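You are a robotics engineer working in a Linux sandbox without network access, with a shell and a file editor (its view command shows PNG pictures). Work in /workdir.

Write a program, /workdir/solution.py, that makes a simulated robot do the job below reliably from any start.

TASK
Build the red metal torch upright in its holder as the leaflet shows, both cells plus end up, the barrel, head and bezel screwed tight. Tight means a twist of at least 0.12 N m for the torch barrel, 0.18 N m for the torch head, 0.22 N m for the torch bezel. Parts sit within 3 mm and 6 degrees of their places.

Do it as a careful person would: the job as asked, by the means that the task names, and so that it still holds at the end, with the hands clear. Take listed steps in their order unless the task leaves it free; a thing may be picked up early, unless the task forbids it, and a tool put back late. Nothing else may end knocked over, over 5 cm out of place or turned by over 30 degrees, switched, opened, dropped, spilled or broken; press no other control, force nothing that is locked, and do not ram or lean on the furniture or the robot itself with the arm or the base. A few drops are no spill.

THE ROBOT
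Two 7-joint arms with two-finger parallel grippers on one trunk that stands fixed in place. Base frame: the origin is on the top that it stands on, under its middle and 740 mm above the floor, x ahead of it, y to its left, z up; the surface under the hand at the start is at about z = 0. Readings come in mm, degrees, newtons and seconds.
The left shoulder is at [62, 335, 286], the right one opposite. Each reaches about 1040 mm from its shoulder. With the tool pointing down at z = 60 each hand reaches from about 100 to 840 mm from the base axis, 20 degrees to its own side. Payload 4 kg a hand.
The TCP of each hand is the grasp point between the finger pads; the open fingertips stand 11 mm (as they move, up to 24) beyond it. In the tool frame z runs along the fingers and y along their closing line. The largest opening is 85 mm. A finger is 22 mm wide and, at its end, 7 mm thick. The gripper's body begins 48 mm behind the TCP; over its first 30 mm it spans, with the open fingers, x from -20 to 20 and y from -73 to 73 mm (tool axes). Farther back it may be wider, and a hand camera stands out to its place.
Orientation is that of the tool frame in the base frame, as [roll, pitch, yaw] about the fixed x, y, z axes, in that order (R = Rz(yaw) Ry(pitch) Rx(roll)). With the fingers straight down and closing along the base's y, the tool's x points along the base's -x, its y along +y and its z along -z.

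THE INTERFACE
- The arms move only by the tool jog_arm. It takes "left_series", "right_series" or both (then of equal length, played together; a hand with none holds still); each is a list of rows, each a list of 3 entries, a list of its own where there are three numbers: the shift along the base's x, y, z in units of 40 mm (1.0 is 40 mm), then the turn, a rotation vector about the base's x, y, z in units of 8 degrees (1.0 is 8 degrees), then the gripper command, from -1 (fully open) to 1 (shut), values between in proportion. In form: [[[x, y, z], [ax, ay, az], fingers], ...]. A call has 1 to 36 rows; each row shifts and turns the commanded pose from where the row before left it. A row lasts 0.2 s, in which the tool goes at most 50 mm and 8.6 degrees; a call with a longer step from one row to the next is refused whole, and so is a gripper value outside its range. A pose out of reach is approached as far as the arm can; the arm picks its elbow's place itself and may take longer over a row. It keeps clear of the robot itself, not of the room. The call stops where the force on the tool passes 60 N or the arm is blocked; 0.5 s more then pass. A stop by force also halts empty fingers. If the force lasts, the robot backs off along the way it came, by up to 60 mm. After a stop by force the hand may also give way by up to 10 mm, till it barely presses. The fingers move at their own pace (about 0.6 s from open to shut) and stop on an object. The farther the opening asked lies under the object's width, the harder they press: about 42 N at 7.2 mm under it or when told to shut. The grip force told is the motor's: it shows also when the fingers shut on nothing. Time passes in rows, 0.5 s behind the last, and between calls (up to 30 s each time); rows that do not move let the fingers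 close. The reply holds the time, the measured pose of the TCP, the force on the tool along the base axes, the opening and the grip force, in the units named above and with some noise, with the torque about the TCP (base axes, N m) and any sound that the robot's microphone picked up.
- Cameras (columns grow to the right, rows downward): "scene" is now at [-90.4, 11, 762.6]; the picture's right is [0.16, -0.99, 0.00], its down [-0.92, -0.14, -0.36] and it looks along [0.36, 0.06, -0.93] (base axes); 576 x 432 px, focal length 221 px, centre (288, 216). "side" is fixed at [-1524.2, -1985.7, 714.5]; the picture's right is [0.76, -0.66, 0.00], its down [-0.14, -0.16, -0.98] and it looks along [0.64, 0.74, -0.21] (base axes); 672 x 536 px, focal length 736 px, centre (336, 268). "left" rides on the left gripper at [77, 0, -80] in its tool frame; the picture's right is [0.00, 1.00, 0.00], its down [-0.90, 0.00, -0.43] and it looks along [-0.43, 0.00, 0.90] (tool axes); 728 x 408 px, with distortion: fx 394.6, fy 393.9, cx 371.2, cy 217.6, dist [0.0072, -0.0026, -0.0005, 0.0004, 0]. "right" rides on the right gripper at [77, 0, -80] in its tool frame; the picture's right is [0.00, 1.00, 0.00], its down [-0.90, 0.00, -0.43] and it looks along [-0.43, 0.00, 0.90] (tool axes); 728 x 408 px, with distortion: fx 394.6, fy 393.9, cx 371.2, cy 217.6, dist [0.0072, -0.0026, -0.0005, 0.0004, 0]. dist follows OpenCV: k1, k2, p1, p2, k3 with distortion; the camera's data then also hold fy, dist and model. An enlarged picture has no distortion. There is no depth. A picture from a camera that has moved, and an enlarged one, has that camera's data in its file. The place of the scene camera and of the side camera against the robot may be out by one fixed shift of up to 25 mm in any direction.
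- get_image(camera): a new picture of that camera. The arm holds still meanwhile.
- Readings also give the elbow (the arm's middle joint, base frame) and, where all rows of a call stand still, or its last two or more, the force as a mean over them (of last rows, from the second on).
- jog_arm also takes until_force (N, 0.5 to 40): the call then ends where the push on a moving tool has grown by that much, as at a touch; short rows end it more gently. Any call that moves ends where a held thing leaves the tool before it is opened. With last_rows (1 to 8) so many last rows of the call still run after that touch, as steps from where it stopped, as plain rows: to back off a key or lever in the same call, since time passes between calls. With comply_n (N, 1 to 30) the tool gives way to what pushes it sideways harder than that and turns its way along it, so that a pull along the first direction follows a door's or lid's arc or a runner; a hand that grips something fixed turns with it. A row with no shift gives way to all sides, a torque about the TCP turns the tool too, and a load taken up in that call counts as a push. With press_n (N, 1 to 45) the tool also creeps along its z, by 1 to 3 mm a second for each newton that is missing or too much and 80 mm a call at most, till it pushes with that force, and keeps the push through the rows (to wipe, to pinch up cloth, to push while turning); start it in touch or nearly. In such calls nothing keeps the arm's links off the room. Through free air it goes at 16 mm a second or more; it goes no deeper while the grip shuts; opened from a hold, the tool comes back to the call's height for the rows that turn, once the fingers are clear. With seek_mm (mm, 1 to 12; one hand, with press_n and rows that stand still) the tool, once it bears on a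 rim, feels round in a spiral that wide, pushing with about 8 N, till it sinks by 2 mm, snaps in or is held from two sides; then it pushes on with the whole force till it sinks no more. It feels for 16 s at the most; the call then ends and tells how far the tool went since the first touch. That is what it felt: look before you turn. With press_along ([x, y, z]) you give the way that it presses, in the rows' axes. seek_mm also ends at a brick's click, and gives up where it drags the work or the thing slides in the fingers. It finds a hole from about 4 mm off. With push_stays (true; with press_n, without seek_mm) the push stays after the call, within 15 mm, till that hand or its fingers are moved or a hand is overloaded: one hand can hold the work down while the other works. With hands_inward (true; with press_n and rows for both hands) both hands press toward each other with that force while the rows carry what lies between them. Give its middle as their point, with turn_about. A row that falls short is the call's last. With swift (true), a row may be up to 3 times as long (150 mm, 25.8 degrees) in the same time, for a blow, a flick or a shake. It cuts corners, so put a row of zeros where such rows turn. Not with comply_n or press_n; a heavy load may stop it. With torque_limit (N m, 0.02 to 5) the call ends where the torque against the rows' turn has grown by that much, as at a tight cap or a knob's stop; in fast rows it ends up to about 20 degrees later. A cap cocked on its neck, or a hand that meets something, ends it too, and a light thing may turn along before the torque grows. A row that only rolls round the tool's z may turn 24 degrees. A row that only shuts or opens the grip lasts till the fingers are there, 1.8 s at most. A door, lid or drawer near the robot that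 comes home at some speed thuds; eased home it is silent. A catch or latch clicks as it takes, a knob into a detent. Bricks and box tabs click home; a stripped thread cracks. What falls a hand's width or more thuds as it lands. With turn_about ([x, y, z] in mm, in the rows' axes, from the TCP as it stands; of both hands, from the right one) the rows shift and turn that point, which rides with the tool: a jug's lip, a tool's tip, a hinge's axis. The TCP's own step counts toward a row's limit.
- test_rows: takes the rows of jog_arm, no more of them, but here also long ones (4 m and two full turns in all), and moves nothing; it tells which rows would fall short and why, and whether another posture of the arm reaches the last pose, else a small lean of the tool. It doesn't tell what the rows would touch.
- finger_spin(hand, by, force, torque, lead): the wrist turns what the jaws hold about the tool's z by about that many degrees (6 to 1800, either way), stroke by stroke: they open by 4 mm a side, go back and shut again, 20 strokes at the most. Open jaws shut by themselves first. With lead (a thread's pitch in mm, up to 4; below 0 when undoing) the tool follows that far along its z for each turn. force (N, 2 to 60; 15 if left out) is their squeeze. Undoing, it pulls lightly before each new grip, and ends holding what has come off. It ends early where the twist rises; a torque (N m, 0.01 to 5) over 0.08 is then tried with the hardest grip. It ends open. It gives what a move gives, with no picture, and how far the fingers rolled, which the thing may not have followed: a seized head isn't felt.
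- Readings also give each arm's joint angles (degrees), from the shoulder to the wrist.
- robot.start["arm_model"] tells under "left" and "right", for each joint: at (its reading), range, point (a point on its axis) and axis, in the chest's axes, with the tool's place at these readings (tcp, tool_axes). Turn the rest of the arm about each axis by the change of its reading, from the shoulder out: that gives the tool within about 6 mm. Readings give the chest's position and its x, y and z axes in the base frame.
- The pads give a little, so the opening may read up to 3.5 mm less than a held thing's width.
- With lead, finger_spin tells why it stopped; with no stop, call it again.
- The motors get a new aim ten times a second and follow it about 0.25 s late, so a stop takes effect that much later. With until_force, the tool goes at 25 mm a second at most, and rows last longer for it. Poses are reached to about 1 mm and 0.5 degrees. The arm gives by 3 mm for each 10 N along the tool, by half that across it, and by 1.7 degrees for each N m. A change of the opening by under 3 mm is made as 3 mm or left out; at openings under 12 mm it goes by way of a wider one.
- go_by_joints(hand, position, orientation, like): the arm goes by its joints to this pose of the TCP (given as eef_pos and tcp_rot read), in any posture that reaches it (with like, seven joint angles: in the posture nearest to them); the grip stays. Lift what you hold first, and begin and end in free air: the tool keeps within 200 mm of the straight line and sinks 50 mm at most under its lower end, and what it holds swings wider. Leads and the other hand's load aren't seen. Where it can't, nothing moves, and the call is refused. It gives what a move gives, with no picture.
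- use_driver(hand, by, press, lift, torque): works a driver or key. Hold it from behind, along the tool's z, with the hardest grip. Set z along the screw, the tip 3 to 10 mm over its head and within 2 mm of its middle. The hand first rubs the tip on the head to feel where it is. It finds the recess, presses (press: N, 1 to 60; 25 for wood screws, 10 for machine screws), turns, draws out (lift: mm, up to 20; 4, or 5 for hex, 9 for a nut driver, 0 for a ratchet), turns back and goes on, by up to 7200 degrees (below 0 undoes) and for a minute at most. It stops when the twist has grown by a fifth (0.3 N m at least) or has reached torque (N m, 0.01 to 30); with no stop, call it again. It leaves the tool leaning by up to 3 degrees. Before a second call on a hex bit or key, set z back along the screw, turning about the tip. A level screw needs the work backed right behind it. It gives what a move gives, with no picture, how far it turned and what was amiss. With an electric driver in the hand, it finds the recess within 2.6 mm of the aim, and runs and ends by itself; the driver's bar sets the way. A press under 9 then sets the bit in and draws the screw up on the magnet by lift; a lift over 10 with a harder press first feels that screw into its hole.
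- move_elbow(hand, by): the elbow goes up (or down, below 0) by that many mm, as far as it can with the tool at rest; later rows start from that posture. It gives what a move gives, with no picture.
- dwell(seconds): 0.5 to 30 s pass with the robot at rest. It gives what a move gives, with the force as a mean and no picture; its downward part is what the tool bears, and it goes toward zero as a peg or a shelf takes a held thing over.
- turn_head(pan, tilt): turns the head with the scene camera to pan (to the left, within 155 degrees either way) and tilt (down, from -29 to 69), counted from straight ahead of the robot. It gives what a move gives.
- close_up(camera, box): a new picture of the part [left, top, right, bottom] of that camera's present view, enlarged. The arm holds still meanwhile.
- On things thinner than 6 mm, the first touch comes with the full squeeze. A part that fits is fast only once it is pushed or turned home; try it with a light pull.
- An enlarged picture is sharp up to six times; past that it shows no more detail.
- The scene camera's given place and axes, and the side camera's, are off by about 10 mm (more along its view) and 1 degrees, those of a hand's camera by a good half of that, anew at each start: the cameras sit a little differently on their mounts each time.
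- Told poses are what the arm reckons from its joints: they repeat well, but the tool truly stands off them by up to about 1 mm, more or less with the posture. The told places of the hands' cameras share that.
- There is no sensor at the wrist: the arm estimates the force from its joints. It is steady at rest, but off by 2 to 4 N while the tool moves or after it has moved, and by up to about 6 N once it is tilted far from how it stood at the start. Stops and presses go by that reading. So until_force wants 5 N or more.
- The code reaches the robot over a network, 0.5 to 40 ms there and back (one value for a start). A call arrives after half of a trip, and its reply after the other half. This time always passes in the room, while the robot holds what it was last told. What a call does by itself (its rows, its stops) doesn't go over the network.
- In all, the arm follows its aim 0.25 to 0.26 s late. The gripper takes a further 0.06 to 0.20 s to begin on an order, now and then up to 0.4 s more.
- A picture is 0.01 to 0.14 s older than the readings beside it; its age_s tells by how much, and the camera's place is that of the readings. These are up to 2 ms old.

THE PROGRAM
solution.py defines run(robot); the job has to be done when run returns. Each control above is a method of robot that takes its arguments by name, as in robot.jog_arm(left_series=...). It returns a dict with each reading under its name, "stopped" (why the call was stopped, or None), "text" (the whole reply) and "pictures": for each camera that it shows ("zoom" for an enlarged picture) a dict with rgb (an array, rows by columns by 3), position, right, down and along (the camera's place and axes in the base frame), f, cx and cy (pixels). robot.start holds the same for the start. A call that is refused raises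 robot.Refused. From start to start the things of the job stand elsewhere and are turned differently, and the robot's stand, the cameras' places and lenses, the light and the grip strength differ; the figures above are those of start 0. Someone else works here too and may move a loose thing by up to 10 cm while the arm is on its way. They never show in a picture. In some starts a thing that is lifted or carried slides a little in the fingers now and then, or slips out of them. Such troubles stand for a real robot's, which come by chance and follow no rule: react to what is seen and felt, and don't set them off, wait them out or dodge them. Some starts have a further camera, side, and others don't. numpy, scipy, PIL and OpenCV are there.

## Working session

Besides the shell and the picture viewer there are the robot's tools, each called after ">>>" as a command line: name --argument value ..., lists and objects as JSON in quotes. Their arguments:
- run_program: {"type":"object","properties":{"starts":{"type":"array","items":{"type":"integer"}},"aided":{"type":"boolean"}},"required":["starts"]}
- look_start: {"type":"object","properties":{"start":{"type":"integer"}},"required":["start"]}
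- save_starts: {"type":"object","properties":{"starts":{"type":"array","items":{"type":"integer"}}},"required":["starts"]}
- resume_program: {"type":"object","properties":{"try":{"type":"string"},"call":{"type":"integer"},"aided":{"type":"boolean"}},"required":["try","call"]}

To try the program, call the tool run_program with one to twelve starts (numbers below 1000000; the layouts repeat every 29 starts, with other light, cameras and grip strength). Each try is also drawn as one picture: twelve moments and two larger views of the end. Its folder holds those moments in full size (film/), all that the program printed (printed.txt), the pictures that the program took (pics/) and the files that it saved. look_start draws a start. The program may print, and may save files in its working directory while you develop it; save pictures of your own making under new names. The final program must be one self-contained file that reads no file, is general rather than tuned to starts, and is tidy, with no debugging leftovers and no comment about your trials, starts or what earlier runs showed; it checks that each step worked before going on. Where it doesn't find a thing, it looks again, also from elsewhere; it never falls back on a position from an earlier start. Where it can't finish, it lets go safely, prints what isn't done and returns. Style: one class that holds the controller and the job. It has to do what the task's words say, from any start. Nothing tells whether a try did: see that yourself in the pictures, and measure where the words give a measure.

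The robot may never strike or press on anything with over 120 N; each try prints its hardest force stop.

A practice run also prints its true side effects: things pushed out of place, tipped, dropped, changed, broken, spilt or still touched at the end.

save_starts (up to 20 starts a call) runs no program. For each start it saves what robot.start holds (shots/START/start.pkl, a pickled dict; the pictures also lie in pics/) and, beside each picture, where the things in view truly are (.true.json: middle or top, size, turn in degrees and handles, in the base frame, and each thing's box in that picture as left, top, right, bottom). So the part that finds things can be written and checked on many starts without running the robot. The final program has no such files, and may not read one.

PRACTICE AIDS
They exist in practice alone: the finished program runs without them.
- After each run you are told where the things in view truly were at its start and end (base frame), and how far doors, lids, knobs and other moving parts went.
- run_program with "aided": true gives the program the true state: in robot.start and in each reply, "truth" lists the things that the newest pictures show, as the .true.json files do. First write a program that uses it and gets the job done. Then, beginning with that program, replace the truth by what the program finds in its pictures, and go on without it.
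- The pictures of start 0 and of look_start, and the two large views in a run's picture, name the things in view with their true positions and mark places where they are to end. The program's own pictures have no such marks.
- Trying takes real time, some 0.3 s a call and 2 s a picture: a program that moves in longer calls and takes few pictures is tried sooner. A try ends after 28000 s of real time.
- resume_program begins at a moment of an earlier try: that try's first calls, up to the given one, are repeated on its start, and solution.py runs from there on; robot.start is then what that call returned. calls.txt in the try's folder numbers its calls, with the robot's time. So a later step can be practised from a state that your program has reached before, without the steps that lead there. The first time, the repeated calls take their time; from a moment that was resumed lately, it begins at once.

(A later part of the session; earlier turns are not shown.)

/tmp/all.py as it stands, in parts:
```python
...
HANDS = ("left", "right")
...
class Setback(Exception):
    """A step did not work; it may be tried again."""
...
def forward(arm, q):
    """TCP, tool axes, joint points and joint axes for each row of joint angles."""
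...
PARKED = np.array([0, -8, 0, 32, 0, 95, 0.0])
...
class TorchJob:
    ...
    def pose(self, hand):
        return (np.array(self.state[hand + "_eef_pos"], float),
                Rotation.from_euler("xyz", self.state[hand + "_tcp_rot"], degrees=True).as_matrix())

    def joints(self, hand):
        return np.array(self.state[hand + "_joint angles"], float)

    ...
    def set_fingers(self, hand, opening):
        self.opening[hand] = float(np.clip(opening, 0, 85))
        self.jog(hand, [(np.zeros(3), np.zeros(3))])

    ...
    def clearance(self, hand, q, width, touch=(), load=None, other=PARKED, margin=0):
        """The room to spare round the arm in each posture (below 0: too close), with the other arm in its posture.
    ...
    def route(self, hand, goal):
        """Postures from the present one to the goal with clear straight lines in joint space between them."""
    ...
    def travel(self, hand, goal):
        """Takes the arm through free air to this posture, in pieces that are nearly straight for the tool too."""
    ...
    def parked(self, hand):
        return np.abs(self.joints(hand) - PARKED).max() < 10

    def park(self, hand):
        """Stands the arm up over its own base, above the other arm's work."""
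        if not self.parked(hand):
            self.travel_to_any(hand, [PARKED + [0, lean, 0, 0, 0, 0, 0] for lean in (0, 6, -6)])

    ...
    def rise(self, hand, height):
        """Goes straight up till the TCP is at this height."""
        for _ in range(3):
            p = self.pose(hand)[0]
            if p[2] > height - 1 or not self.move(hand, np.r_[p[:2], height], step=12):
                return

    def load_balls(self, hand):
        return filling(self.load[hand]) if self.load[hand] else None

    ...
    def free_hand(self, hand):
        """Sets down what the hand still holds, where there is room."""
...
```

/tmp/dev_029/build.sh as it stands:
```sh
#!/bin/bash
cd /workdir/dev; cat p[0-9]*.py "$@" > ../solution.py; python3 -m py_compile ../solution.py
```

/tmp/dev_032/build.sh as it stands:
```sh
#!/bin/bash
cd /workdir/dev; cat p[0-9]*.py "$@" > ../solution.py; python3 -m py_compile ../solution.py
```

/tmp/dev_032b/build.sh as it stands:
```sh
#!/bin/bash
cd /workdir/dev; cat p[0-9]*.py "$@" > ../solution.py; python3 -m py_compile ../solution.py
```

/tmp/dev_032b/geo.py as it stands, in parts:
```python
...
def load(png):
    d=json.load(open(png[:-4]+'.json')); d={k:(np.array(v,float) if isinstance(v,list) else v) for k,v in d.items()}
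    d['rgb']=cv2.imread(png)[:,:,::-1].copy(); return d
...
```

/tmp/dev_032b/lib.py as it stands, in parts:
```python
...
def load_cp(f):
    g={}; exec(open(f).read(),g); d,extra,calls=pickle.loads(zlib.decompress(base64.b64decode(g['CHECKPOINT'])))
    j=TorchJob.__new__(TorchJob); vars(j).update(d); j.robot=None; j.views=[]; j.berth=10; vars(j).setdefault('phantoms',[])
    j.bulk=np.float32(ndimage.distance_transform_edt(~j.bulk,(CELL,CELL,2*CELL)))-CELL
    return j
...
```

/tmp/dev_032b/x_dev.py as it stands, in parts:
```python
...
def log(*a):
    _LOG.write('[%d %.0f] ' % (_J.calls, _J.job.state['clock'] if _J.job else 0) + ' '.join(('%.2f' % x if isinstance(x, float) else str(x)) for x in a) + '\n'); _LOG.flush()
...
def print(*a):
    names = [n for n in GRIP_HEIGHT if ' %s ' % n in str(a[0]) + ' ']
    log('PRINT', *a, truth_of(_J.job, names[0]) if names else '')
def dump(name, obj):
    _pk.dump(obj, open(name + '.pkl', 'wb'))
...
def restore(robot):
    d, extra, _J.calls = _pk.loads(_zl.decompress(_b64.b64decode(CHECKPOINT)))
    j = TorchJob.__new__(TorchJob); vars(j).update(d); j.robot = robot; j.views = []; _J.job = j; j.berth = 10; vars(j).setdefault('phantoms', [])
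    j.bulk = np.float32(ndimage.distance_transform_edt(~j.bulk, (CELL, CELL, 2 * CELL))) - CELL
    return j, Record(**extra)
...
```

```bash
cd /workdir/dev; cat > /tmp/g.py <<'E'
import sys; sys.path.insert(0,'/workdir/dev')
from lib import *
import lib
for cp in sorted(glob.glob('/workdir/runs/033_start4/cp_*.txt')):
    j=load_cp(cp)
    print(cp[-10:], [ (h,j.joints(h),j.pose(h)[0]) for h in HANDS if not j.parked(h)], j.load)
j=load_cp(sorted(glob.glob('/workdir/runs/033_start4/cp_*.txt'))[-1])
print(j.arms['left'].low,j.arms['left'].high)
for h in HANDS:
    if not j.parked(h):
        r=j.route(h,PARKED.copy())
        q0=j.joints(h)
        for t in r:
            print(t)
            P,R,pts,_=forward(j.arms[h],np.linspace(q0,t,9))
            print(np.c_[P,R[:,:,2],pts[:,3]])
            q0=t
E
python3 /tmp/g.py
```

```text
cp_429.txt [('right', array([  92.4,   65.9,   27.4,   86.4,   -1.7,   94.7, -153.5]), array([184. , -89.1,  80.9]))] {'left': None, 'right': namespace(name='bezel', at=array([-1.77, -0.  ,  6.59]), R=array([[-0.57, -0.57,  0.59],
       [ 0.71, -0.71, -0.  ],
       [ 0.42,  0.42,  0.81]]), studied=True, grip=namespace(height=np.float64(18.324429495415053), pad=array([ 9.  ,  0.  , 21.41]), tilt=144, cost=74.0, lean=0, roll=0, widths=(np.float64(51.6), np.float64(51.6))), width=50.5, origin=namespace(name='bezel', at=array([ 172.  , -148.23,   19.92]), R=array([[-0.54, -0.84,  0.  ],
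       [-0.84,  0.54, -0.  ],
       [ 0.  , -0.  , -1.  ]]), studied=True), image=namespace(name='bezel', at=array([-2.16,  0.07,  7.33]), R=array([[-0.57, -0.57,  0.59],
       [ 0.71, -0.71,  0.  ],
       [ 0.42,  0.42,  0.81]]), studied=True, grip=namespace(height=np.float64(18.324429495415053), pad=array([ 9.  ,  0.  , 21.41]), tilt=144, cost=74.0, lean=0, roll=0, widths=(np.float64(51.6), np.float64(51.6))), width=50.5, origin=namespace(name='bezel', at=array([ 172.  , -148.23,   19.92]), R=array([[-0.54, -0.84,  0.  ],
       [-0.84,  0.54, -0.  ],
       [ 0.  , -0.  , -1.  ]]), studied=True), match=namespace(points=array([[ 25.48,   1.11,   0.  ],
       [ 25.28,   3.33,   0.  ],
       [ 24.9 ,   5.52,   0.  ],
       [ 24.32,   7.67,   0.  ],
       [ 23.56,   9.76,   0.  ],
       [ 22.62,  11.77,   0.  ],
       [ 21.51,  13.7 ,   0.  ],
       [ 20.23,  15.52,   0.  ],
       [ 18.8 ,  17.23,   0.  ],
       [ 17.23,  18.8 ,   0.  ],
       [ 15.52,  20.23,   0.  ],
       [ 13.7 ,  21.51,   0.  ],
       [ 11.77,  22.62,   0.  ],
       [  9.76,  23.56,   0.  ],
       [  7.67,  24.32,   0.  ],
       [  5.52,  24.9 ,   0.  ],
       [  3.33,  25.28,   0.  ],
       [  1.11,  25.48,   0.  ],
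       [ -1.11,  25.48,   0.  ],
       [ -3.33,  25.28,   0.  ],
       [ -5.52,  24.9 ,   0.  ],
       [ -7.67,  24.32,   0.  ],
       [ -9.76,  23.56,   0.  ],
       [-11.77,  22.62,   0.  ],
       [-13.7 ,  21.51,   0.  ],
       [-15.52,  20.23,   0.  ],
       [-21.51,  13.7 ,   0.  ],
       [-22.62,  11.77,   0.  ],
       [-23.56,   9.76,   0.  ],
       [-24.32,   7.67,   0.  ],
       [-24.9 ,   5.52,   0.  ],
       [-25.28,   3.33,   0.  ],
       [-25.48,   1.11,   0.  ],
       [-25.48,  -1.11,   0.  ],
       [-25.28,  -3.33,   0.  ],
       [-24.9 ,  -5.52,   0.  ],
       [-24.32,  -7.67,   0.  ],
       [-23.56,  -9.76,   0.  ],
       [-22.62, -11.77,   0.  ],
       [-21.51, -13.7 ,   0.  ],
       [-20.23, -15.52,   0.  ],
       [-18.8 , -17.23,   0.  ],
       [-17.23, -18.8 ,   0.  ],
       [-15.52, -20.23,   0.  ],
       [-13.7 , -21.51,   0.  ],
       [-11.77, -22.62,   0.  ],
       [ -9.76, -23.56,   0.  ],
       [ -7.67, -24.32,   0.  ],
       [ -5.52, -24.9 ,   0.  ],
       [ -3.33, -25.28,   0.  ],
       [ -1.11, -25.48,   0.  ],
       [  1.11, -25.48,   0.  ],
       [  3.33, -25.28,   0.  ],
       [  5.52, -24.9 ,   0.  ],
       [  7.67, -24.32,   0.  ],
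       [  9.76, -23.56,   0.  ],
       [ 11.77, -22.62,   0.  ],
       [ 13.7 , -21.51,   0.  ],
       [ 15.52, -20.23,   0.  ],
       [ 17.23, -18.8 ,   0.  ],
       [ 18.8 , -17.23,   0.  ],
       [ 20.23, -15.52,   0.  ],
       [ 22.62, -11.77,   0.  ],
       [ 24.32,  -7.67,   0.  ],
       [ 24.9 ,  -5.52,   0.  ],
       [ 25.28,  -3.33,   0.  ],
       [ 25.48,  -1.11,   0.  ],
       [-22.32,  12.4 ,   1.3 ],
       [-22.34,  12.41,   2.6 ],
       [-22.37,  12.42,   3.9 ],
       [-22.42,  12.45,   6.5 ],
       [-22.45,  12.47,   7.8 ],
       [-22.48,  12.48,   9.1 ],
       [-22.5 ,  12.5 ,  10.4 ],
       [-22.53,  12.51,  11.7 ],
       [ 15.22, -20.49,   1.3 ],
       [ 15.24, -20.52,   2.6 ],
       [ 15.26, -20.54,   3.9 ],
       [ 15.28, -20.57,   5.2 ],
       [ 15.31, -20.61,   7.8 ],
       [ 15.33, -20.64,   9.1 ],
       [ 15.35, -20.66,  10.4 ],
       [ 15.37, -20.69,  11.7 ],
       [-22.91,  11.7 ,  13.88],
       [-22.84,  11.67,  14.75],
       [-22.78,  11.63,  15.62],
       [ 14.61, -21.17,  13.88],
       [ 14.57, -21.11,  14.75],
       [ 14.53, -21.05,  15.62],
       [-23.39,   9.37,  17.38],
       [-23.12,   9.26,  18.25],
       [-22.84,   9.15,  19.12],
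       [ 12.36, -21.96,  17.38],
       [ 12.22, -21.7 ,  18.25],
       [ 12.07, -21.44,  19.12],
       [-23.18,   7.31,  20.  ],
       [-23.72,   5.26,  20.  ],
       [-24.28,   1.06,  20.  ],
       [-24.28,  -1.06,  20.  ],
       [-24.09,  -3.17,  20.  ],
       [-23.72,  -5.26,  20.  ],
       [-23.18,  -7.31,  20.  ],
       [-22.45,  -9.3 ,  20.  ],
       [-21.55, -11.22,  20.  ],
       [-20.49, -13.06,  20.  ],
       [-19.28, -14.79,  20.  ],
       [-17.92, -16.42,  20.  ],
       [-16.42, -17.92,  20.  ],
       [-14.79, -19.28,  20.  ],
       [-13.06, -20.49,  20.  ],
       [-11.22, -21.55,  20.  ],
       [ -9.3 , -22.45,  20.  ],
       [ -7.31, -23.18,  20.  ],
       [ -5.26, -23.72,  20.  ],
       [ -3.17, -24.09,  20.  ],
       [ -1.06, -24.28,  20.  ],
       [  1.06, -24.28,  20.  ],
       [  3.17, -24.09,  20.  ],
       [  5.26, -23.72,  20.  ],
       [  7.31, -23.18,  20.  ],
       [  9.3 , -22.45,  20.  ],
       [ 11.22, -21.55,  20.  ]]), pixels=array([[446.65, 310.36],
       [438.  , 311.61],
       [428.98, 312.7 ],
       [419.64, 313.64],
       [410.04, 314.73],
       [400.18, 315.36],
       [390.14, 315.83],
       [379.97, 316.46],
       [369.67, 316.31],
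       [359.32, 316.32],
       [348.94, 316.48],
       [338.6 , 315.57],
       [328.29, 315.41],
       [318.11, 314.49],
       [308.07, 313.72],
       [298.24, 312.5 ],
       [288.62, 311.42],
       [279.34, 309.89],
       [270.35, 308.51],
       [261.87, 306.38],
       [253.82, 304.42],
       [245.47, 305.56],
       [238.34, 303.59],
       [231.84, 301.47],
       [226.64, 297.82],
       [222.28, 294.4 ],
       [212.21, 285.05],
       [211.39, 282.49],
       [212.67, 279.76],
       [215.01, 276.79],
       [219.03, 274.32],
       [224.05, 271.4 ],
       [230.75, 269.41],
       [238.35, 266.41],
       [247.5 , 264.43],
       [257.79, 262.36],
       [269.18, 260.2 ],
       [281.67, 258.6 ],
       [295.06, 257.28],
       [309.21, 256.26],
       [323.95, 255.56],
       [339.1 , 255.2 ],
       [354.44, 255.17],
       [369.8 , 255.49],
       [384.94, 256.45],
       [399.7 , 257.43],
       [413.89, 258.71],
       [427.31, 260.58],
       [439.86, 262.4 ],
       [451.41, 264.45],
       [461.84, 266.7 ],
       [471.07, 269.1 ],
       [479.06, 271.63],
       [485.77, 274.26],
       [491.03, 277.21],
       [495.5 , 279.42],
       [498.4 , 282.16],
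       [500.37, 284.78],
       [500.59, 287.58],
       [499.42, 289.96],
       [497.62, 292.16],
       [495.84, 295.46],
       [487.5 , 299.52],
       [476.  , 302.42],
       [469.52, 304.54],
       [462.42, 306.52],
       [454.76, 308.36],
       [212.39, 275.65],
       [213.83, 268.07],
       [215.27, 260.58],
       [214.17, 245.42],
       [214.67, 238.07],
       [215.46, 230.83],
       [216.55, 223.7 ],
       [217.32, 216.62],
       [500.19, 279.53],
       [500.4 , 272.01],
       [500.62, 264.57],
       [500.24, 257.24],
       [498.57, 242.87],
       [498.5 , 235.75],
       [498.74, 228.69],
       [498.68, 221.72],
       [221.52, 203.77],
       [221.68, 198.94],
       [223.61, 194.57],
       [494.36, 209.08],
       [494.5 , 204.38],
       [493.44, 199.91],
       [227.38, 181.05],
       [229.4 , 176.56],
       [231.66, 172.25],
       [490.32, 186.68],
       [488.37, 182.33],
       [485.87, 178.26],
       [236.45, 164.6 ],
       [240.12, 160.6 ],
       [251.55, 154.34],
       [258.05, 150.04],
       [265.96, 146.49],
       [275.01, 143.5 ],
       [284.93, 140.55],
       [295.83, 138.56],
       [307.41, 136.67],
       [319.62, 135.52],
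       [332.26, 134.52],
       [345.22, 133.69],
       [358.36, 133.65],
       [371.48, 134.4 ],
       [384.45, 135.32],
       [397.1 , 136.7 ],
       [409.29, 138.52],
       [420.87, 140.74],
       [431.73, 143.34],
       [441.76, 146.27],
       [450.86, 149.49],
       [459.23, 152.41],
       [466.2 , 156.36],
       [472.04, 160.45],
       [476.32, 165.05],
       [481.93, 167.39],
       [484.81, 171.62]]), normals=array([[-0.15, -0.99],
       [-0.13, -0.99],
       [-0.11, -0.99],
       [-0.09, -1.  ],
       [-0.07, -1.  ],
       [-0.06, -1.  ],
       [-0.04, -1.  ],
       [-0.02, -1.  ],
       [-0.01, -1.  ],
       [ 0.01, -1.  ],
       [ 0.02, -1.  ],
       [ 0.04, -1.  ],
       [ 0.05, -1.  ],
       [ 0.07, -1.  ],
       [ 0.08, -1.  ],
       [ 0.1 , -0.99],
       [ 0.12, -0.99],
       [ 0.14, -0.99],
       [ 0.16, -0.99],
       [ 0.19, -0.98],
       [ 0.22, -0.98],
       [ 0.25, -0.97],
       [ 0.29, -0.96],
       [ 0.33, -0.94],
       [ 0.39, -0.92],
       [ 0.47, -0.88],
       [ 0.98, -0.18],
       [ 0.97,  0.24],
       [ 0.82,  0.57],
       [ 0.65,  0.76],
       [ 0.51,  0.86],
       [ 0.41,  0.91],
       [ 0.33,  0.94],
       [ 0.27,  0.96],
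       [ 0.22,  0.98],
       [ 0.18,  0.98],
       [ 0.14,  0.99],
       [ 0.11,  0.99],
       [ 0.08,  1.  ],
       [ 0.06,  1.  ],
       [ 0.04,  1.  ],
       [ 0.01,  1.  ],
       [-0.01,  1.  ],
       [-0.03,  1.  ],
       [-0.05,  1.  ],
       [-0.08,  1.  ],
       [-0.1 ,  0.99],
       [-0.13,  0.99],
       [-0.16,  0.99],
       [-0.19,  0.98],
       [-0.23,  0.97],
       [-0.28,  0.96],
       [-0.33,  0.94],
       [-0.4 ,  0.92],
       [-0.49,  0.87],
       [-0.61,  0.79],
       [-0.77,  0.64],
       [-0.93,  0.37],
       [-1.  , -0.02],
       [-0.91, -0.41],
       [-0.76, -0.66],
       [-0.61, -0.79],
       [-0.41, -0.91],
       [-0.29, -0.96],
       [-0.25, -0.97],
       [-0.21, -0.98],
       [-0.18, -0.98],
       [ 0.99,  0.11],
       [ 0.99,  0.11],
       [ 0.99,  0.11],
       [ 0.99,  0.11],
       [ 0.99,  0.11],
       [ 0.99,  0.11],
       [ 0.99,  0.11],
       [ 0.99,  0.11],
       [ 1.  , -0.05],
       [ 1.  , -0.05],
       [ 1.  , -0.05],
       [ 1.  , -0.05],
       [ 1.  , -0.05],
       [ 1.  , -0.05],
       [ 1.  , -0.05],
       [ 1.  , -0.05],
       [ 0.98,  0.22],
       [ 0.98,  0.22],
       [ 0.98,  0.22],
       [ 0.99, -0.16],
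       [ 0.99, -0.16],
       [ 0.99, -0.16],
       [ 0.89,  0.46],
       [ 0.89,  0.46],
       [ 0.89,  0.46],
       [ 0.91, -0.41],
       [ 0.91, -0.41],
       [ 0.91, -0.41],
       [ 0.79,  0.61],
       [ 0.68,  0.73],
       [ 0.49,  0.87],
       [ 0.41,  0.91],
       [ 0.34,  0.94],
       [ 0.28,  0.96],
       [ 0.23,  0.97],
       [ 0.18,  0.98],
       [ 0.14,  0.99],
       [ 0.1 ,  1.  ],
       [ 0.06,  1.  ],
       [ 0.02,  1.  ],
       [-0.02,  1.  ],
       [-0.05,  1.  ],
       [-0.09,  1.  ],
       [-0.13,  0.99],
       [-0.17,  0.99],
       [-0.21,  0.98],
       [-0.26,  0.97],
       [-0.31,  0.95],
       [-0.36,  0.93],
       [-0.43,  0.9 ],
       [-0.5 ,  0.87],
       [-0.58,  0.81],
       [-0.67,  0.74],
       [-0.78,  0.63],
       [-0.88,  0.48]]), scatter=np.float64(0.610568081874201)), fit=np.float64(0.8687142117875508)))}
cp_523.txt [('right', array([58.7, 54.9,  0. , 79.9,  0.9, 90.5,  0.9]), array([244. , -35. ,  88.5]))] {'left': None, 'right': namespace(name='head', at=array([-27.94,  -0.  ,  34.87]), R=array([[-0.13, -0.48,  0.87],
       [-0.97,  0.26,  0.  ],
       [-0.22, -0.84, -0.5 ]]), fit=np.float64(0.6213713456653047), grip=namespace(height=np.float64(25.33012701892219), pad=array([-6. ,  0. , 22.2]), tilt=60, cost=90.0, lean=0, roll=0, widths=(np.float64(47.0), np.float64(47.0))), width=45.1, origin=namespace(name='head', at=array([224.75,  84.42,   0.  ]), R=array([[ 0.18, -0.98, -0.  ],
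       [ 0.98,  0.18, -0.  ],
       [ 0.  , -0.  ,  1.  ]]), fit=np.float64(0.6213713456653047)), image=namespace(name='head', at=array([-26.93,   0.94,  36.79]), R=array([[-0.14, -0.51,  0.85],
       [-0.97,  0.26,  0.  ],
       [-0.22, -0.82, -0.53]]), fit=np.float64(0.9165369435127187), grip=namespace(height=np.float64(25.33012701892219), pad=array([-6. ,  0. , 22.2]), tilt=60, cost=90.0, lean=0, roll=0, widths=(np.float64(47.0), np.float64(47.0))), width=45.1, origin=namespace(name='head', at=array([224.75,  84.42,   0.  ]), R=array([[ 0.18, -0.98, -0.  ],
       [ 0.98,  0.18, -0.  ],
       [ 0.  , -0.  ,  1.  ]]), fit=np.float64(0.6213713456653047)), match=namespace(points=array([[ 10.21,  16.02,   0.  ],
       [  8.77,  16.85,   0.  ],
       [  7.27,  17.55,   0.  ],
       [  5.71,  18.12,   0.  ],
       [  4.11,  18.55,   0.  ],
       [  2.48,  18.84,   0.  ],
       [  0.83,  18.98,   0.  ],
       [ -0.83,  18.98,   0.  ],
       [ -2.48,  18.84,   0.  ],
       [ -4.11,  18.55,   0.  ],
       [ -5.71,  18.12,   0.  ],
       [ -7.27,  17.55,   0.  ],
       [ 20.74,   7.81,  35.  ],
       [ 20.71,   7.8 ,  37.5 ],
       [-18.76,  11.81,  35.  ],
       [-18.73,  11.79,  37.5 ],
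       [ 22.08,   0.96,  40.  ],
       [ 21.91,   2.88,  40.  ],
       [ 21.58,   4.78,  40.  ],
       [ 21.08,   6.65,  40.  ],
       [ 20.42,   8.46,  40.  ],
       [ 19.6 ,  10.2 ,  40.  ],
       [ 18.64,  11.87,  40.  ],
       [ 16.29,  14.93,  40.  ],
       [ 14.93,  16.29,  40.  ],
       [ 13.45,  17.53,  40.  ],
       [ 11.87,  18.64,  40.  ],
       [ 10.2 ,  19.6 ,  40.  ],
       [  8.46,  20.42,  40.  ],
       [  6.65,  21.08,  40.  ],
       [  4.78,  21.58,  40.  ],
       [  2.88,  21.91,  40.  ],
       [  0.96,  22.08,  40.  ],
       [ -0.96,  22.08,  40.  ],
       [ -4.78,  21.58,  40.  ],
       [ -8.46,  20.42,  40.  ],
       [-11.87,  18.64,  40.  ],
       [-13.45,  17.53,  40.  ],
       [-14.93,  16.29,  40.  ],
       [-16.29,  14.93,  40.  ],
       [-17.53,  13.45,  40.  ],
       [-18.64,  11.87,  40.  ],
       [-19.6 ,  10.2 ,  40.  ],
       [-20.42,   8.46,  40.  ],
       [-21.08,   6.65,  40.  ],
       [-21.58,   4.78,  40.  ],
       [-21.91,   2.88,  40.  ],
       [-22.08,   0.96,  40.  ],
       [-22.08,  -0.96,  40.  ],
       [-21.91,  -2.88,  40.  ],
       [-21.58,  -4.78,  40.  ],
       [ 19.6 , -10.2 ,  40.  ],
       [ 20.42,  -8.46,  40.  ],
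       [ 21.58,  -4.78,  40.  ],
       [ 21.91,  -2.88,  40.  ],
       [ 22.08,  -0.96,  40.  ],
       [ 21.38,   0.93,  42.  ],
       [ 21.22,   2.79,  42.  ],
       [ 20.89,   4.63,  42.  ],
       [ 20.41,   6.44,  42.  ],
       [ 19.77,   8.19,  42.  ],
       [ 18.98,   9.88,  42.  ],
       [ 18.05,  11.5 ,  42.  ],
       [ 16.98,  13.03,  42.  ],
       [ 15.78,  14.46,  42.  ],
       [ 14.46,  15.78,  42.  ],
       [ 13.03,  16.98,  42.  ],
       [ 11.5 ,  18.05,  42.  ],
       [  9.88,  18.98,  42.  ],
       [  8.19,  19.77,  42.  ],
       [  6.44,  20.41,  42.  ],
       [  4.63,  20.89,  42.  ],
       [  2.79,  21.22,  42.  ],
       [  0.93,  21.38,  42.  ],
       [ -0.93,  21.38,  42.  ],
       [ -2.79,  21.22,  42.  ],
       [ -4.63,  20.89,  42.  ],
< truncated lines 458-1071 >
...,
       [-18.05,  11.5 ,  42.  ],
       [-18.98,   9.88,  42.  ],
       [-19.77,   8.19,  42.  ],
       [-20.41,   6.44,  42.  ],
       [-20.89,   4.63,  42.  ],
       [-21.22,   2.79,  42.  ],
       [-21.38,   0.93,  42.  ],
       [-21.38,  -0.93,  42.  ],
       [-21.22,  -2.79,  42.  ],
       [-20.89,  -4.63,  42.  ],
       [-20.41,  -6.44,  42.  ],
       [-19.77,  -8.19,  42.  ],
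       [-18.98,  -9.88,  42.  ],
       [-18.05, -11.5 ,  42.  ],
       [-16.98, -13.03,  42.  ],
       [-15.78, -14.46,  42.  ],
       [-14.46, -15.78,  42.  ],
       [-13.03, -16.98,  42.  ],
       [-11.5 , -18.05,  42.  ],
       [ -9.88, -18.98,  42.  ],
       [ -8.19, -19.77,  42.  ],
       [ -6.44, -20.41,  42.  ],
       [ -4.63, -20.89,  42.  ],
       [ -2.79, -21.22,  42.  ],
       [ -0.93, -21.38,  42.  ],
       [  0.93, -21.38,  42.  ],
       [  2.79, -21.22,  42.  ],
       [  4.63, -20.89,  42.  ],
       [  6.44, -20.41,  42.  ],
       [  8.19, -19.77,  42.  ],
       [  9.88, -18.98,  42.  ],
       [ 11.5 , -18.05,  42.  ],
       [ 13.03, -16.98,  42.  ],
       [ 14.46, -15.78,  42.  ],
       [ 15.78, -14.46,  42.  ],
       [ 16.98, -13.03,  42.  ],
       [ 18.05, -11.5 ,  42.  ],
       [ 18.98,  -9.88,  42.  ],
       [ 19.77,  -8.19,  42.  ],
       [ 20.41,  -6.44,  42.  ],
       [ 20.89,  -4.63,  42.  ],
       [ 21.22,  -2.79,  42.  ],
       [ 21.38,  -0.93,  42.  ],
       [ 19.88,   0.87,  42.  ],
       [ 19.73,   2.6 ,  42.  ],
       [ 19.43,   4.31,  42.  ],
       [ 18.98,   5.98,  42.  ],
       [ 18.39,   7.62,  42.  ],
       [ 17.65,   9.19,  42.  ],
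       [ 16.78,  10.69,  42.  ],
       [ 15.79,  12.11,  42.  ],
       [ 14.67,  13.44,  42.  ],
       [ 13.44,  14.67,  42.  ],
       [ 12.11,  15.79,  42.  ],
       [ 10.69,  16.78,  42.  ],
       [  9.19,  17.65,  42.  ],
       [  7.62,  18.39,  42.  ],
       [  5.98,  18.98,  42.  ],
       [  4.31,  19.43,  42.  ],
       [  2.6 ,  19.73,  42.  ],
       [  0.87,  19.88,  42.  ],
       [ -0.87,  19.88,  42.  ],
       [ -2.6 ,  19.73,  42.  ],
       [ -4.31,  19.43,  42.  ],
       [ -5.98,  18.98,  42.  ],
       [ -7.62,  18.39,  42.  ],
       [ -9.19,  17.65,  42.  ],
       [-10.69,  16.78,  42.  ],
       [-12.11,  15.79,  42.  ],
       [-13.44,  14.67,  42.  ],
       [-14.67,  13.44,  42.  ],
       [-15.79,  12.11,  42.  ],
       [-16.78,  10.69,  42.  ],
       [-17.65,   9.19,  42.  ],
       [-18.39,   7.62,  42.  ],
       [-18.98,   5.98,  42.  ],
       [-19.43,   4.31,  42.  ],
       [-19.73,   2.6 ,  42.  ],
       [-19.88,   0.87,  42.  ],
       [-19.88,  -0.87,  42.  ],
       [-19.73,  -2.6 ,  42.  ],
       [-19.43,  -4.31,  42.  ],
       [-18.98,  -5.98,  42.  ],
       [-18.39,  -7.62,  42.  ],
       [-17.65,  -9.19,  42.  ],
       [-16.78, -10.69,  42.  ],
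       [-15.79, -12.11,  42.  ],
       [-14.67, -13.44,  42.  ],
       [-13.44, -14.67,  42.  ],
       [-12.11, -15.79,  42.  ],
       [-10.69, -16.78,  42.  ],
       [ -9.19, -17.65,  42.  ],
       [ -7.62, -18.39,  42.  ],
       [ -5.98, -18.98,  42.  ],
       [ -4.31, -19.43,  42.  ],
       [ -2.6 , -19.73,  42.  ],
       [ -0.87, -19.88,  42.  ],
       [  0.87, -19.88,  42.  ],
       [  2.6 , -19.73,  42.  ],
       [  4.31, -19.43,  42.  ],
       [  5.98, -18.98,  42.  ],
       [  7.62, -18.39,  42.  ],
       [  9.19, -17.65,  42.  ],
       [ 10.69, -16.78,  42.  ],
       [ 12.11, -15.79,  42.  ],
       [ 13.44, -14.67,  42.  ],
       [ 14.67, -13.44,  42.  ],
       [ 15.79, -12.11,  42.  ],
       [ 16.78, -10.69,  42.  ],
       [ 17.65,  -9.19,  42.  ],
       [ 18.39,  -7.62,  42.  ],
       [ 18.98,  -5.98,  42.  ],
       [ 19.43,  -4.31,  42.  ],
       [ 19.73,  -2.6 ,  42.  ],
       [ 19.88,  -0.87,  42.  ]]), pixels=array([[340.73, 370.75],
       [347.71, 371.8 ],
       [354.5 , 373.67],
       [361.6 , 372.8 ],
       [368.53, 372.76],
       [375.5 , 372.38],
       [382.64, 372.22],
       [388.88, 368.53],
       [395.34, 365.98],
       [402.13, 363.91],
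       [407.42, 359.19],
       [413.51, 355.72],
       [265.38, 307.59],
       [263.38, 303.78],
       [464.21, 274.32],
       [467.  , 270.67],
       [248.36, 267.85],
       [250.33, 277.15],
       [254.33, 285.86],
       [258.62, 294.42],
       [262.73, 303.25],
       [268.5 , 311.22],
       [274.43, 319.3 ],
       [290.65, 331.46],
       [298.45, 338.46],
       [308.1 , 342.6 ],
       [317.94, 346.39],
       [328.12, 349.55],
       [338.8 , 350.58],
       [349.42, 352.72],
       [360.31, 353.27],
       [371.12, 351.61],
       [381.9 , 349.87],
       [392.29, 346.59],
       [411.21, 336.3 ],
       [429.57, 325.68],
       [443.34, 310.07],
       [451.52, 303.42],
       [455.98, 294.18],
       [460.29, 285.15],
       [463.4 , 275.82],
       [466.47, 266.64],
       [467.47, 257.12],
       [468.77, 247.83],
       [468.92, 238.55],
       [468.51, 229.37],
       [467.58, 220.26],
       [464.39, 211.75],
       [462.46, 202.9 ],
       [458.38, 194.92],
       [454.42, 186.91],
       [252.56, 212.92],
       [250.35, 221.84],
       [245.36, 239.79],
       [245.59, 249.21],
       [246.38, 258.6 ],
       [249.53, 263.38],
       [251.77, 272.41],
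       [254.61, 281.36],
       [259.14, 289.69],
       [263.72, 298.06],
       [269.63, 305.67],
       [275.45, 313.58],
       [283.49, 319.4 ],
       [291.38, 325.41],
       [298.87, 332.54],
       [307.99, 337.4 ],
       [317.94, 340.57],
       [327.96, 343.67],
       [338.37, 345.56],
       [348.97, 346.48],
       [359.66, 346.72],
       [370.3 , 345.4 ],
       [380.89, 343.7 ],
       [391.1 , 340.48],
       [401.05, 336.65],
       [409.55, 330.12],
       [418.22, 324.49],
       [427.02, 319.1 ],
       [434.86, 312.52],
       [441.56, 304.92],
       [447.45, 296.86],
       [453.29, 288.88],
       [457.51, 280.09],
       [461.99, 271.49],
       [464.47, 262.27],
       [465.47, 252.9 ],
       [466.79, 243.77],
       [466.65, 234.64],
       [466.57, 225.59],
       [464.5 , 216.88],
       [464.27, 207.71],
       [460.66, 199.52],
       [456.65, 191.66],
       [452.25, 184.08],
       [447.23, 176.95],
       [440.96, 170.92],
       [435.09, 164.62],
       [428.51, 159.07],
       [421.18, 154.59],
       [414.12, 149.69],
       [406.15, 146.45],
       [398.09, 143.58],
       [389.91, 141.06],
       [381.55, 139.18],
       [373.08, 137.65],
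       [364.45, 137.36],
       [355.8 , 137.12],
       [347.15, 137.83],
       [338.56, 139.19],
       [330.15, 141.48],
       [321.74, 143.83],
       [313.48, 146.82],
       [305.58, 150.7 ],
       [297.81, 154.93],
       [290.91, 160.49],
       [283.48, 165.41],
       [277.91, 172.43],
       [270.87, 178.1 ],
       [266.21, 185.79],
       [260.4 , 192.75],
       [257.59, 201.42],
       [253.59, 209.48],
       [250.57, 218.01],
       [249.48, 227.04],
       [247.72, 235.96],
       [247.67, 245.09],
       [248.17, 254.25],
       [256.44, 261.21],
       [259.17, 269.47],
       [261.85, 277.78],
       [266.15, 285.47],
       [270.44, 293.22],
       [276.22, 300.05],
       [282.01, 306.96],
       [288.92, 312.89],
       [296.26, 318.43],
       [304.16, 323.29],
       [312.58, 327.42],
       [321.51, 330.5 ],
       [330.61, 333.33],
       [340.11, 334.73],
       [349.71, 335.55],
       [359.39, 335.8 ],
       [369.03, 334.58],
       [378.7 , 333.37],
       [387.98, 330.44],
       [397.27, 327.54],
       [405.99, 323.28],
       [414.24, 318.3 ],
       [421.75, 312.41],
       [429.05, 306.37],
       [435.49, 299.56],
       [441.48, 292.46],
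       [446.48, 284.75],
       [450.44, 276.6 ],
       [454.44, 268.55],
       [456.78, 260.  ],
       [458.6 , 251.46],
       [459.61, 242.88],
       [459.52, 234.35],
       [459.55, 225.89],
       [457.63, 217.72],
       [455.87, 209.63],
       [453.11, 201.87],
       [449.43, 194.57],
       [445.65, 187.37],
       [441.02, 180.71],
       [435.84, 174.51],
       [429.96, 169.  ],
       [424.03, 163.55],
       [417.32, 159.11],
       [410.57, 154.71],
       [403.1 , 151.68],
       [395.74, 148.43],
       [387.96, 146.33],
       [380.1 , 144.55],
       [372.13, 143.08],
       [364.03, 142.52],
       [355.89, 142.58],
       [347.79, 143.55],
       [339.67, 144.53],
       [331.69, 146.43],
       [323.86, 148.92],
       [315.97, 151.46],
       [308.82, 155.67],
       [301.55, 159.63],
       [294.76, 164.41],
       [288.15, 169.49],
       [282.37, 175.51],
       [276.63, 181.59],
       [271.62, 188.32],
       [267.45, 195.59],
       [263.35, 202.93],
       [260.45, 210.84],
       [257.66, 218.81],
       [255.87, 227.1 ],
       [254.83, 235.54],
       [254.57, 244.09],
       [255.4 , 252.63]]), normals=array([[-0.32,  0.95],
       [-0.23,  0.97],
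       [-0.14,  0.99],
       [-0.04,  1.  ],
       [ 0.05,  1.  ],
       [ 0.14,  0.99],
       [ 0.24,  0.97],
       [ 0.32,  0.95],
       [ 0.41,  0.91],
       [ 0.49,  0.87],
       [ 0.57,  0.82],
       [ 0.64,  0.77],
       [ 0.85, -0.52],
       [ 0.85, -0.52],
       [ 0.97,  0.25],
       [ 0.97,  0.25],
       [-0.98,  0.19],
       [-0.96,  0.28],
       [-0.93,  0.37],
       [-0.89,  0.46],
       [-0.84,  0.55],
       [-0.78,  0.62],
       [-0.72,  0.7 ],
       [-0.57,  0.82],
       [-0.49,  0.87],
       [-0.4 ,  0.92],
       [-0.32,  0.95],
       [-0.22,  0.97],
       [-0.13,  0.99],
       [-0.04,  1.  ],
       [ 0.05,  1.  ],
       [ 0.14,  0.99],
       [ 0.23,  0.97],
       [ 0.32,  0.95],
       [ 0.48,  0.88],
       [ 0.63,  0.77],
       [ 0.76,  0.65],
       [ 0.82,  0.57],
       [ 0.87,  0.5 ],
       [ 0.91,  0.42],
       [ 0.94,  0.33],
       [ 0.97,  0.24],
       [ 0.99,  0.15],
       [ 1.  ,  0.06],
       [ 1.  , -0.03],
       [ 0.99, -0.12],
       [ 0.98, -0.21],
       [ 0.95, -0.3 ],
       [ 0.92, -0.38],
       [ 0.89, -0.46],
       [ 0.84, -0.54],
       [-0.94, -0.34],
       [-0.97, -0.26],
       [-1.  , -0.08],
       [-1.  ,  0.01],
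       [-1.  ,  0.1 ],
       [-0.98,  0.19],
       [-0.96,  0.29],
       [-0.93,  0.38],
       [-0.89,  0.46],
       [-0.84,  0.55],
       [-0.78,  0.63],
       [-0.71,  0.7 ],
       [-0.64,  0.77],
       [-0.57,  0.82],
       [-0.49,  0.87],
       [-0.4 ,  0.92],
       [-0.31,  0.95],
       [-0.22,  0.97],
       [-0.13,  0.99],
       [-0.04,  1.  ],
       [ 0.05,  1.  ],
       [ 0.14,  0.99],
       [ 0.23,  0.97],
       [ 0.32,  0.95],
       [ 0.4 ,  0.92],
       [ 0.48,  0.88],
       [ 0.56,  0.83],
       [ 0.63,  0.78],
       [ 0.7 ,  0.72],
       [ 0.76,  0.65],
       [ 0.82,  0.58],
       [ 0.87,  0.5 ],
       [ 0.91,  0.42],
       [ 0.94,  0.33],
       [ 0.97,  0.25],
       [ 0.99,  0.16],
       [ 1.  ,  0.06],
       [ 1.  , -0.03],
       [ 0.99, -0.12],
       [ 0.98, -0.21],
       [ 0.95, -0.3 ],
       [ 0.92, -0.38],
       [ 0.89, -0.46],
       [ 0.84, -0.54],
       [ 0.79, -0.61],
       [ 0.74, -0.68],
       [ 0.68, -0.74],
       [ 0.61, -0.79],
       [ 0.55, -0.84],
       [ 0.48, -0.88],
       [ 0.4 , -0.91],
       [ 0.33, -0.94],
       [ 0.26, -0.97],
       [ 0.18, -0.98],
       [ 0.11, -0.99],
       [ 0.03, -1.  ],
       [-0.04, -1.  ],
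       [-0.12, -0.99],
       [-0.19, -0.98],
       [-0.27, -0.96],
       [-0.34, -0.94],
       [-0.41, -0.91],
       [-0.47, -0.88],
       [-0.54, -0.84],
       [-0.6 , -0.8 ],
       [-0.66, -0.75],
       [-0.72, -0.69],
       [-0.77, -0.63],
       [-0.82, -0.57],
       [-0.87, -0.5 ],
       [-0.91, -0.42],
       [-0.94, -0.34],
       [-0.97, -0.26],
       [-0.98, -0.17],
       [-1.  , -0.08],
       [-1.  ,  0.01],
       [-0.99,  0.1 ],
       [-0.98,  0.2 ],
       [-0.96,  0.29],
       [-0.92,  0.38],
       [-0.88,  0.47],
       [-0.83,  0.55],
       [-0.78,  0.63],
       [-0.71,  0.7 ],
       [-0.64,  0.77],
       [-0.56,  0.83],
       [-0.48,  0.88],
       [-0.4 ,  0.92],
       [-0.31,  0.95],
       [-0.22,  0.98],
       [-0.13,  0.99],
       [-0.04,  1.  ],
       [ 0.05,  1.  ],
       [ 0.14,  0.99],
       [ 0.23,  0.97],
       [ 0.31,  0.95],
       [ 0.4 ,  0.92],
       [ 0.48,  0.88],
       [ 0.55,  0.83],
       [ 0.63,  0.78],
       [ 0.69,  0.72],
       [ 0.76,  0.65],
       [ 0.81,  0.58],
       [ 0.86,  0.51],
       [ 0.91,  0.43],
       [ 0.94,  0.34],
       [ 0.97,  0.25],
       [ 0.99,  0.16],
       [ 1.  ,  0.07],
       [ 1.  , -0.02],
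       [ 0.99, -0.11],
       [ 0.98, -0.2 ],
       [ 0.96, -0.29],
       [ 0.93, -0.38],
       [ 0.89, -0.46],
       [ 0.84, -0.53],
       [ 0.8 , -0.61],
       [ 0.74, -0.67],
       [ 0.68, -0.73],
       [ 0.62, -0.79],
       [ 0.55, -0.84],
       [ 0.48, -0.88],
       [ 0.41, -0.91],
       [ 0.33, -0.94],
       [ 0.26, -0.97],
       [ 0.18, -0.98],
       [ 0.11, -0.99],
       [ 0.03, -1.  ],
       [-0.04, -1.  ],
       [-0.12, -0.99],
       [-0.19, -0.98],
       [-0.27, -0.96],
       [-0.34, -0.94],
       [-0.41, -0.91],
       [-0.48, -0.88],
       [-0.54, -0.84],
       [-0.61, -0.79],
       [-0.67, -0.75],
       [-0.72, -0.69],
       [-0.78, -0.63],
       [-0.83, -0.56],
       [-0.87, -0.49],
       [-0.91, -0.42],
       [-0.94, -0.34],
       [-0.97, -0.25],
       [-0.99, -0.17],
       [-1.  , -0.08],
       [-1.  ,  0.02],
       [-0.99,  0.11]]), scatter=np.float64(0.6019202167903258))))}
[-175. -126. -175.    2. -175. -117. -175.] [175. 126. 175. 145. 175. 117. 175.]
[21.5   5.94 -5.13 56.48 -3.21 93.68 -1.75]
[[ 243.4   -35.15   88.46   -0.36   -0.62   -0.7   243.48  -38.78  527.63]
 [ 284.25  -15.    131.09   -0.35   -0.49   -0.8   250.17  -77.12  563.01]
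 [ 325.5    -4.07  180.85   -0.31   -0.35   -0.88  249.61 -117.23  595.22]
 [ 364.77   -2.79  236.87   -0.25   -0.22   -0.94  241.62 -157.72  623.88]
 [ 399.6   -11.02  298.07   -0.17   -0.09   -0.98  226.28 -197.19  648.68]
 [ 427.64  -28.    363.19   -0.06    0.02   -1.    203.95 -234.3   669.33]
 [ 446.76  -52.42  430.86    0.06    0.11   -0.99  175.21 -267.77  685.59]
 [ 455.21  -82.47  499.55    0.19    0.19   -0.96  140.88 -296.47  697.29]
 [ 451.71 -115.9   567.7     0.33    0.24   -0.91  101.99 -319.43  704.27]]
[ 0. -8.  0. 32.  0. 95.  0.]
[[ 451.71 -115.9   567.7     0.33    0.24   -0.91  101.99 -319.43  704.27]
 [ 461.   -141.45  602.39    0.42    0.24   -0.88   90.44 -325.49  705.38]
 [ 465.99 -168.36  637.37    0.5     0.23   -0.84   78.41 -330.44  706.1 ]
 [ 466.48 -196.13  672.39    0.58    0.21   -0.79   66.   -334.26  706.44]
 [ 462.37 -224.21  707.2     0.65    0.18   -0.74   53.3  -336.91  706.4 ]
 [ 453.6  -252.07  741.57    0.72    0.15   -0.68   40.39 -338.36  705.97]
 [ 440.2  -279.13  775.23    0.78    0.1    -0.62   27.38 -338.62  705.16]
 [ 422.27 -304.86  807.95    0.83    0.05   -0.55   14.37 -337.68  703.96]
 [ 399.99 -328.71  839.48    0.87    0.     -0.48    1.43 -335.53  702.38]]
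```

```bash
cd /workdir/runs; sed -n '140,156p' 033_start4/log.txt | cut -c1-230; tail -12 033_start4/log.txt | cut -c1-200; tail -8 033_start4/calls.txt; cat 033_start4/printed.txt | tail -5
```

```text
[440 996] set down bezel [ 172.42 -148.23   19.71] p [ 177.6 -147.1   24. ] F [ 1.9 -0.4 -0.5] T [0.43 0.4  0.11] w 50.5 g 41.6
[442 998] plan head right {'height': np.float64(25.33012701892219), 'pad': array([-6. ,  0. , 22.2]), 'tilt': 60, 'cost': 90.0, 'lean': 0, 'roll': 0, 'widths': (np.float64(47.0), np.float64(47.0))} to 105.00 [221.86 -73.57  31.7 ]
[447 1011]    measure head [-1.18 -1.9   0.02] lean 0.0 fit 0.76 like 0.74
[452 1018]    measure head [0.49 0.3  1.04] lean 0.0 fit 0.91 like 1.56
[457 1026] gripped head p [210.   91.1  41.9] F [ 0.2  3.7 -2.2] T [-0.11  0.08 -0.24] w 45.1 g 41.6
[458 1026]    in hand [1.01 0.94 1.92] [0.02 1.82 0.04] fit 0.92 45.10
[460 1028]    in hand [-0.48 -0.3  -0.37] [ 0.03 -0.38  0.05] fit 0.91 45.10
[465 1040]    in hand [ 1.5  -0.58 -1.47] [0.01 1.11 0.02] fit 0.66 45.10
[466 1040] PRINT the head has slid in the fingers []
[467 1040] PRINT go_by_joints was refused: it found no way there; nothing moved 
[468 1040] PRINT go_by_joints was refused: it found no way there; nothing moved 
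[469 1040] PRINT go_by_joints was refused: it found no way there; nothing moved 
[470 1040] PRINT go_by_joints was refused: it found no way there; nothing moved 
[471 1040] PRINT go_by_joints was refused: it found no way there; nothing moved 
[471 1040] PRINT the right arm reaches none of the poses 
[472 1040] PRINT go_by_joints was refused: it found no way there; nothing moved 
[473 1040] PRINT go_by_joints was refused: it found no way there; nothing moved 
[591 1040] PRINT go_by_joints was refused: it found no way there; nothing moved 
[592 1040] PRINT go_by_joints was refused: it found no way there; nothing moved 
[593 1040] PRINT go_by_joints was refused: it found no way there; nothing moved 
[594 1040] PRINT go_by_joints was refused: it found no way there; nothing moved 
[595 1040] PRINT go_by_joints was refused: it found no way there; nothing moved 
[595 1040] PRINT the right arm reaches none of the poses 
[596 1040] PRINT go_by_joints was refused: it found no way there; nothing moved 
[597 1040] PRINT go_by_joints was refused: it found no way there; nothing moved 
[598 1040] PRINT go_by_joints was refused: it found no way there; nothing moved 
[599 1040] PRINT go_by_joints was refused: it found no way there; nothing moved 
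[600 1040] PRINT go_by_joints was refused: it found no way there; nothing moved 
[600 1040] PRINT the right arm reaches none of the poses 
450 1040.0 s get_image
451 1040.9 s get_image
452 1042.3 s get_image
453 1043.4 s get_image
454 1044.8 s get_image
455 1047.6 s go_by_joints
456 1049.7 s go_by_joints
457 1052.1 s go_by_joints
```

```bash
cd /workdir/dev; cat > /tmp/g.py <<'E'
import sys; sys.path.insert(0,'/workdir/dev')
from lib import *
import lib
moves=[]
for cp in sorted(glob.glob('/workdir/runs/033_start4/cp_*.txt'))[1:]:
    j=load_cp(cp); h='right'
    def call(control,**a):
        if control=='go_by_joints':
            q0=j.joints(h); q=np.array(a['like']); P,R,pts,_=forward(j.arms[h],np.linspace(q0,q,21))
            line=np.linspace(P[0],P[-1],21)
            print(q-q0,'end',P[-1],'dip %.0f'%(min(P[0,2],P[-1,2])-P[:,2].min()),'dev %.0f'%np.linalg.norm(P-line,axis=1).max(),'rot %.0f'%np.degrees(Rotation.from_matrix(R[-1]@R[0].T).magnitude()), 'spare %.0f'%j.clearance(h,np.linspace(q0,q,21),45,load=j.load_balls(h)).min())
            moves.append((q0,q))
            raise Setback('')
    j.call=call
    for k in range(2):
        try: j.free_hand(h)
        except Setback as s: pass
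pickle.dump(moves,open('/tmp/moves.pkl','wb'))
print([ (t.name,t.at) for t in j.things])
E
python3 /tmp/g.py | grep -v "^$" | cut -c1-900
```

```text
[  28.38    8.96   27.97   -3.67   -0.49    8.65 -151.47] end [232.   -39.77 101.63] dip 4 dev 11 rot 162 spare 31
[  36.68    6.81   28.56    3.1     5.42    0.69 -147.19] end [227.8  -40.32 101.63] dip 8 dev 16 rot 153 spare 11
[  20.5    10.46   27.6    -8.2    -6.84   14.6  -156.93] end [236.2  -40.32 101.63] dip 1 dev 8 rot 171 spare 12
[  21.02    4.19    0.04    2.31   20.92    5.19 -165.29] end [227.8  -40.32 101.63] dip 0 dev 10 rot 153 spare 11
[  31.05   17.91   53.06   -7.63  -20.45   18.44 -140.01] end [236.2  -40.32 101.63] dip 7 dev 23 rot 171 spare 7
[  28.38    8.96   27.97   -3.67   -0.49    8.65 -151.47] end [232.   -39.77 101.63] dip 4 dev 11 rot 162 spare 31
[  36.68    6.81   28.56    3.1     5.42    0.69 -147.19] end [227.8  -40.32 101.63] dip 8 dev 16 rot 153 spare 11
[  20.5    10.46   27.6    -8.2    -6.84   14.6  -156.93] end [236.2  -40.32 101.63] dip 1 dev 8 rot 171 spare 12
[  21.02    4.19    0.04    2.31   20.92    5.19 -165.29] end [227.8  -40.32 101.63] dip 0 dev 10 rot 153 spare 11
[  31.05   17.91   53.06   -7.63  -20.45   18.44 -140.01] end [236.2  -40.32 101.63] dip 7 dev 23 rot 171 spare 7
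[  28.38    8.96   27.97   -3.67   -0.49    8.65 -151.47] end [232.   -39.77 101.63] dip 4 dev 11 rot 162 spare 31
[  36.68    6.81   28.56    3.1     5.42    0.69 -147.19] end [227.8  -40.32 101.63] dip 8 dev 16 rot 153 spare 11
[  20.5    10.46   27.6    -8.2    -6.84   14.6  -156.93] end [236.2  -40.32 101.63] dip 1 dev 8 rot 171 spare 12
[  21.02    4.19    0.04    2.31   20.92    5.19 -165.29] end [227.8  -40.32 101.63] dip 0 dev 10 rot 153 spare 11
[  31.05   17.91   53.06   -7.63  -20.45   18.44 -140.01] end [236.2  -40.32 101.63] dip 7 dev 23 rot 171 spare 7
[  28.38    8.96   27.97   -3.67   -0.49    8.65 -151.47] end [232.   -39.77 101.63] dip 4 dev 11 rot 162 spare 31
[  36.68    6.81   28.56    3.1     5.42    0.69 -147.19] end [227.8  -40.32 101.63] dip 8 dev 16 rot 153 spare 11
[  20.5    10.46   27.6    -8.2    -6.84   14.6  -156.93] end [236.2  -40.32 101.63] dip 1 dev 8 rot 171 spare 12
[  21.02    4.19    0.04    2.31   20.92    5.19 -165.29] end [227.8  -40.32 101.63] dip 0 dev 10 rot 153 spare 11
[  31.05   17.91   53.06   -7.63  -20.45   18.44 -140.01] end [236.2  -40.32 101.63] dip 7 dev 23 rot 171 spare 7
[('bezel', array([ 172.  , -148.23,   19.92])), ('reflector', array([ 221.37, -237.97,    0.  ])), ('lens', array([ 299.16, -220.21,   -0.  ])), ('peg', array([197.26, 194.32,   0.  ])), ('cell', array([245.99, 275.31,   0.  ])), ('cell', array([ 52.58, 131.26,  -0.  ])), ('led', array([ -39.17, -231.67,   -0.  ])), ('cap', array([209.91, 331.44,   0.  ])), ('barrel', array([272.65, 219.67,  16.5 ])), ('holder', array([125.5 ,  30.35,   0.  ]))]
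```

```bash
cd /workdir/dev; cp /workdir/runs/033_start4/cp_523.txt /tmp/cp.py; python3 - <<'E' > /tmp/probe.py
import pickle
m=pickle.load(open('/tmp/moves.pkl','rb'))[:5]
print('_MOVES=',[(a.tolist(),b.tolist()) for a,b in m])
print('''
def _go(j,q):
    p,R,_,_=forward(j.arms['right'],q)
    try:
        t=j.state['clock']
        j.call("go_by_joints", hand='right', position=p[0].tolist(), like=list(map(float,q)), orientation=Rotation.from_matrix(R[0]).as_euler("xyz", degrees=True).tolist())
        return 'ok %.1fs err %.1f'%(j.state['clock']-t,np.abs(j.joints('right')-q).max())
    except Setback as s: return None
def run(robot):
  try:
    j=restore(robot)[0]; j.state=robot.start; head=j.load['right'].origin; j.load['right']=None; j.things.append(head)
    for h in HANDS: j.rise(h,j.pose(h)[0][2]+90)
    j.park('left'); j.set_fingers('right',45)
    for a,b in _MOVES:
        a,b=np.array(a),np.array(b)
        j.travel('right',a)
        for share in (1,.75,.5,.25,.1):
            r=_go(j,a+share*(b-a)); log('share',share,r)
            if r: break
        if share<1 and r:
            out=[]
            for s in np.arange(share+.1,1.05,.1): out.append((round(s,2),_go(j,a+min(s,1)*(b-a))))
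            log(out)
        log('back',[_go(j,b+s*(a-b)) for s in (.25,.5,.75,1)])
  except Exception: log(_tb.format_exc())
''')
E
./build.sh x_dev.py /tmp/cp.py /tmp/probe.py
```

```text
(no output)
```

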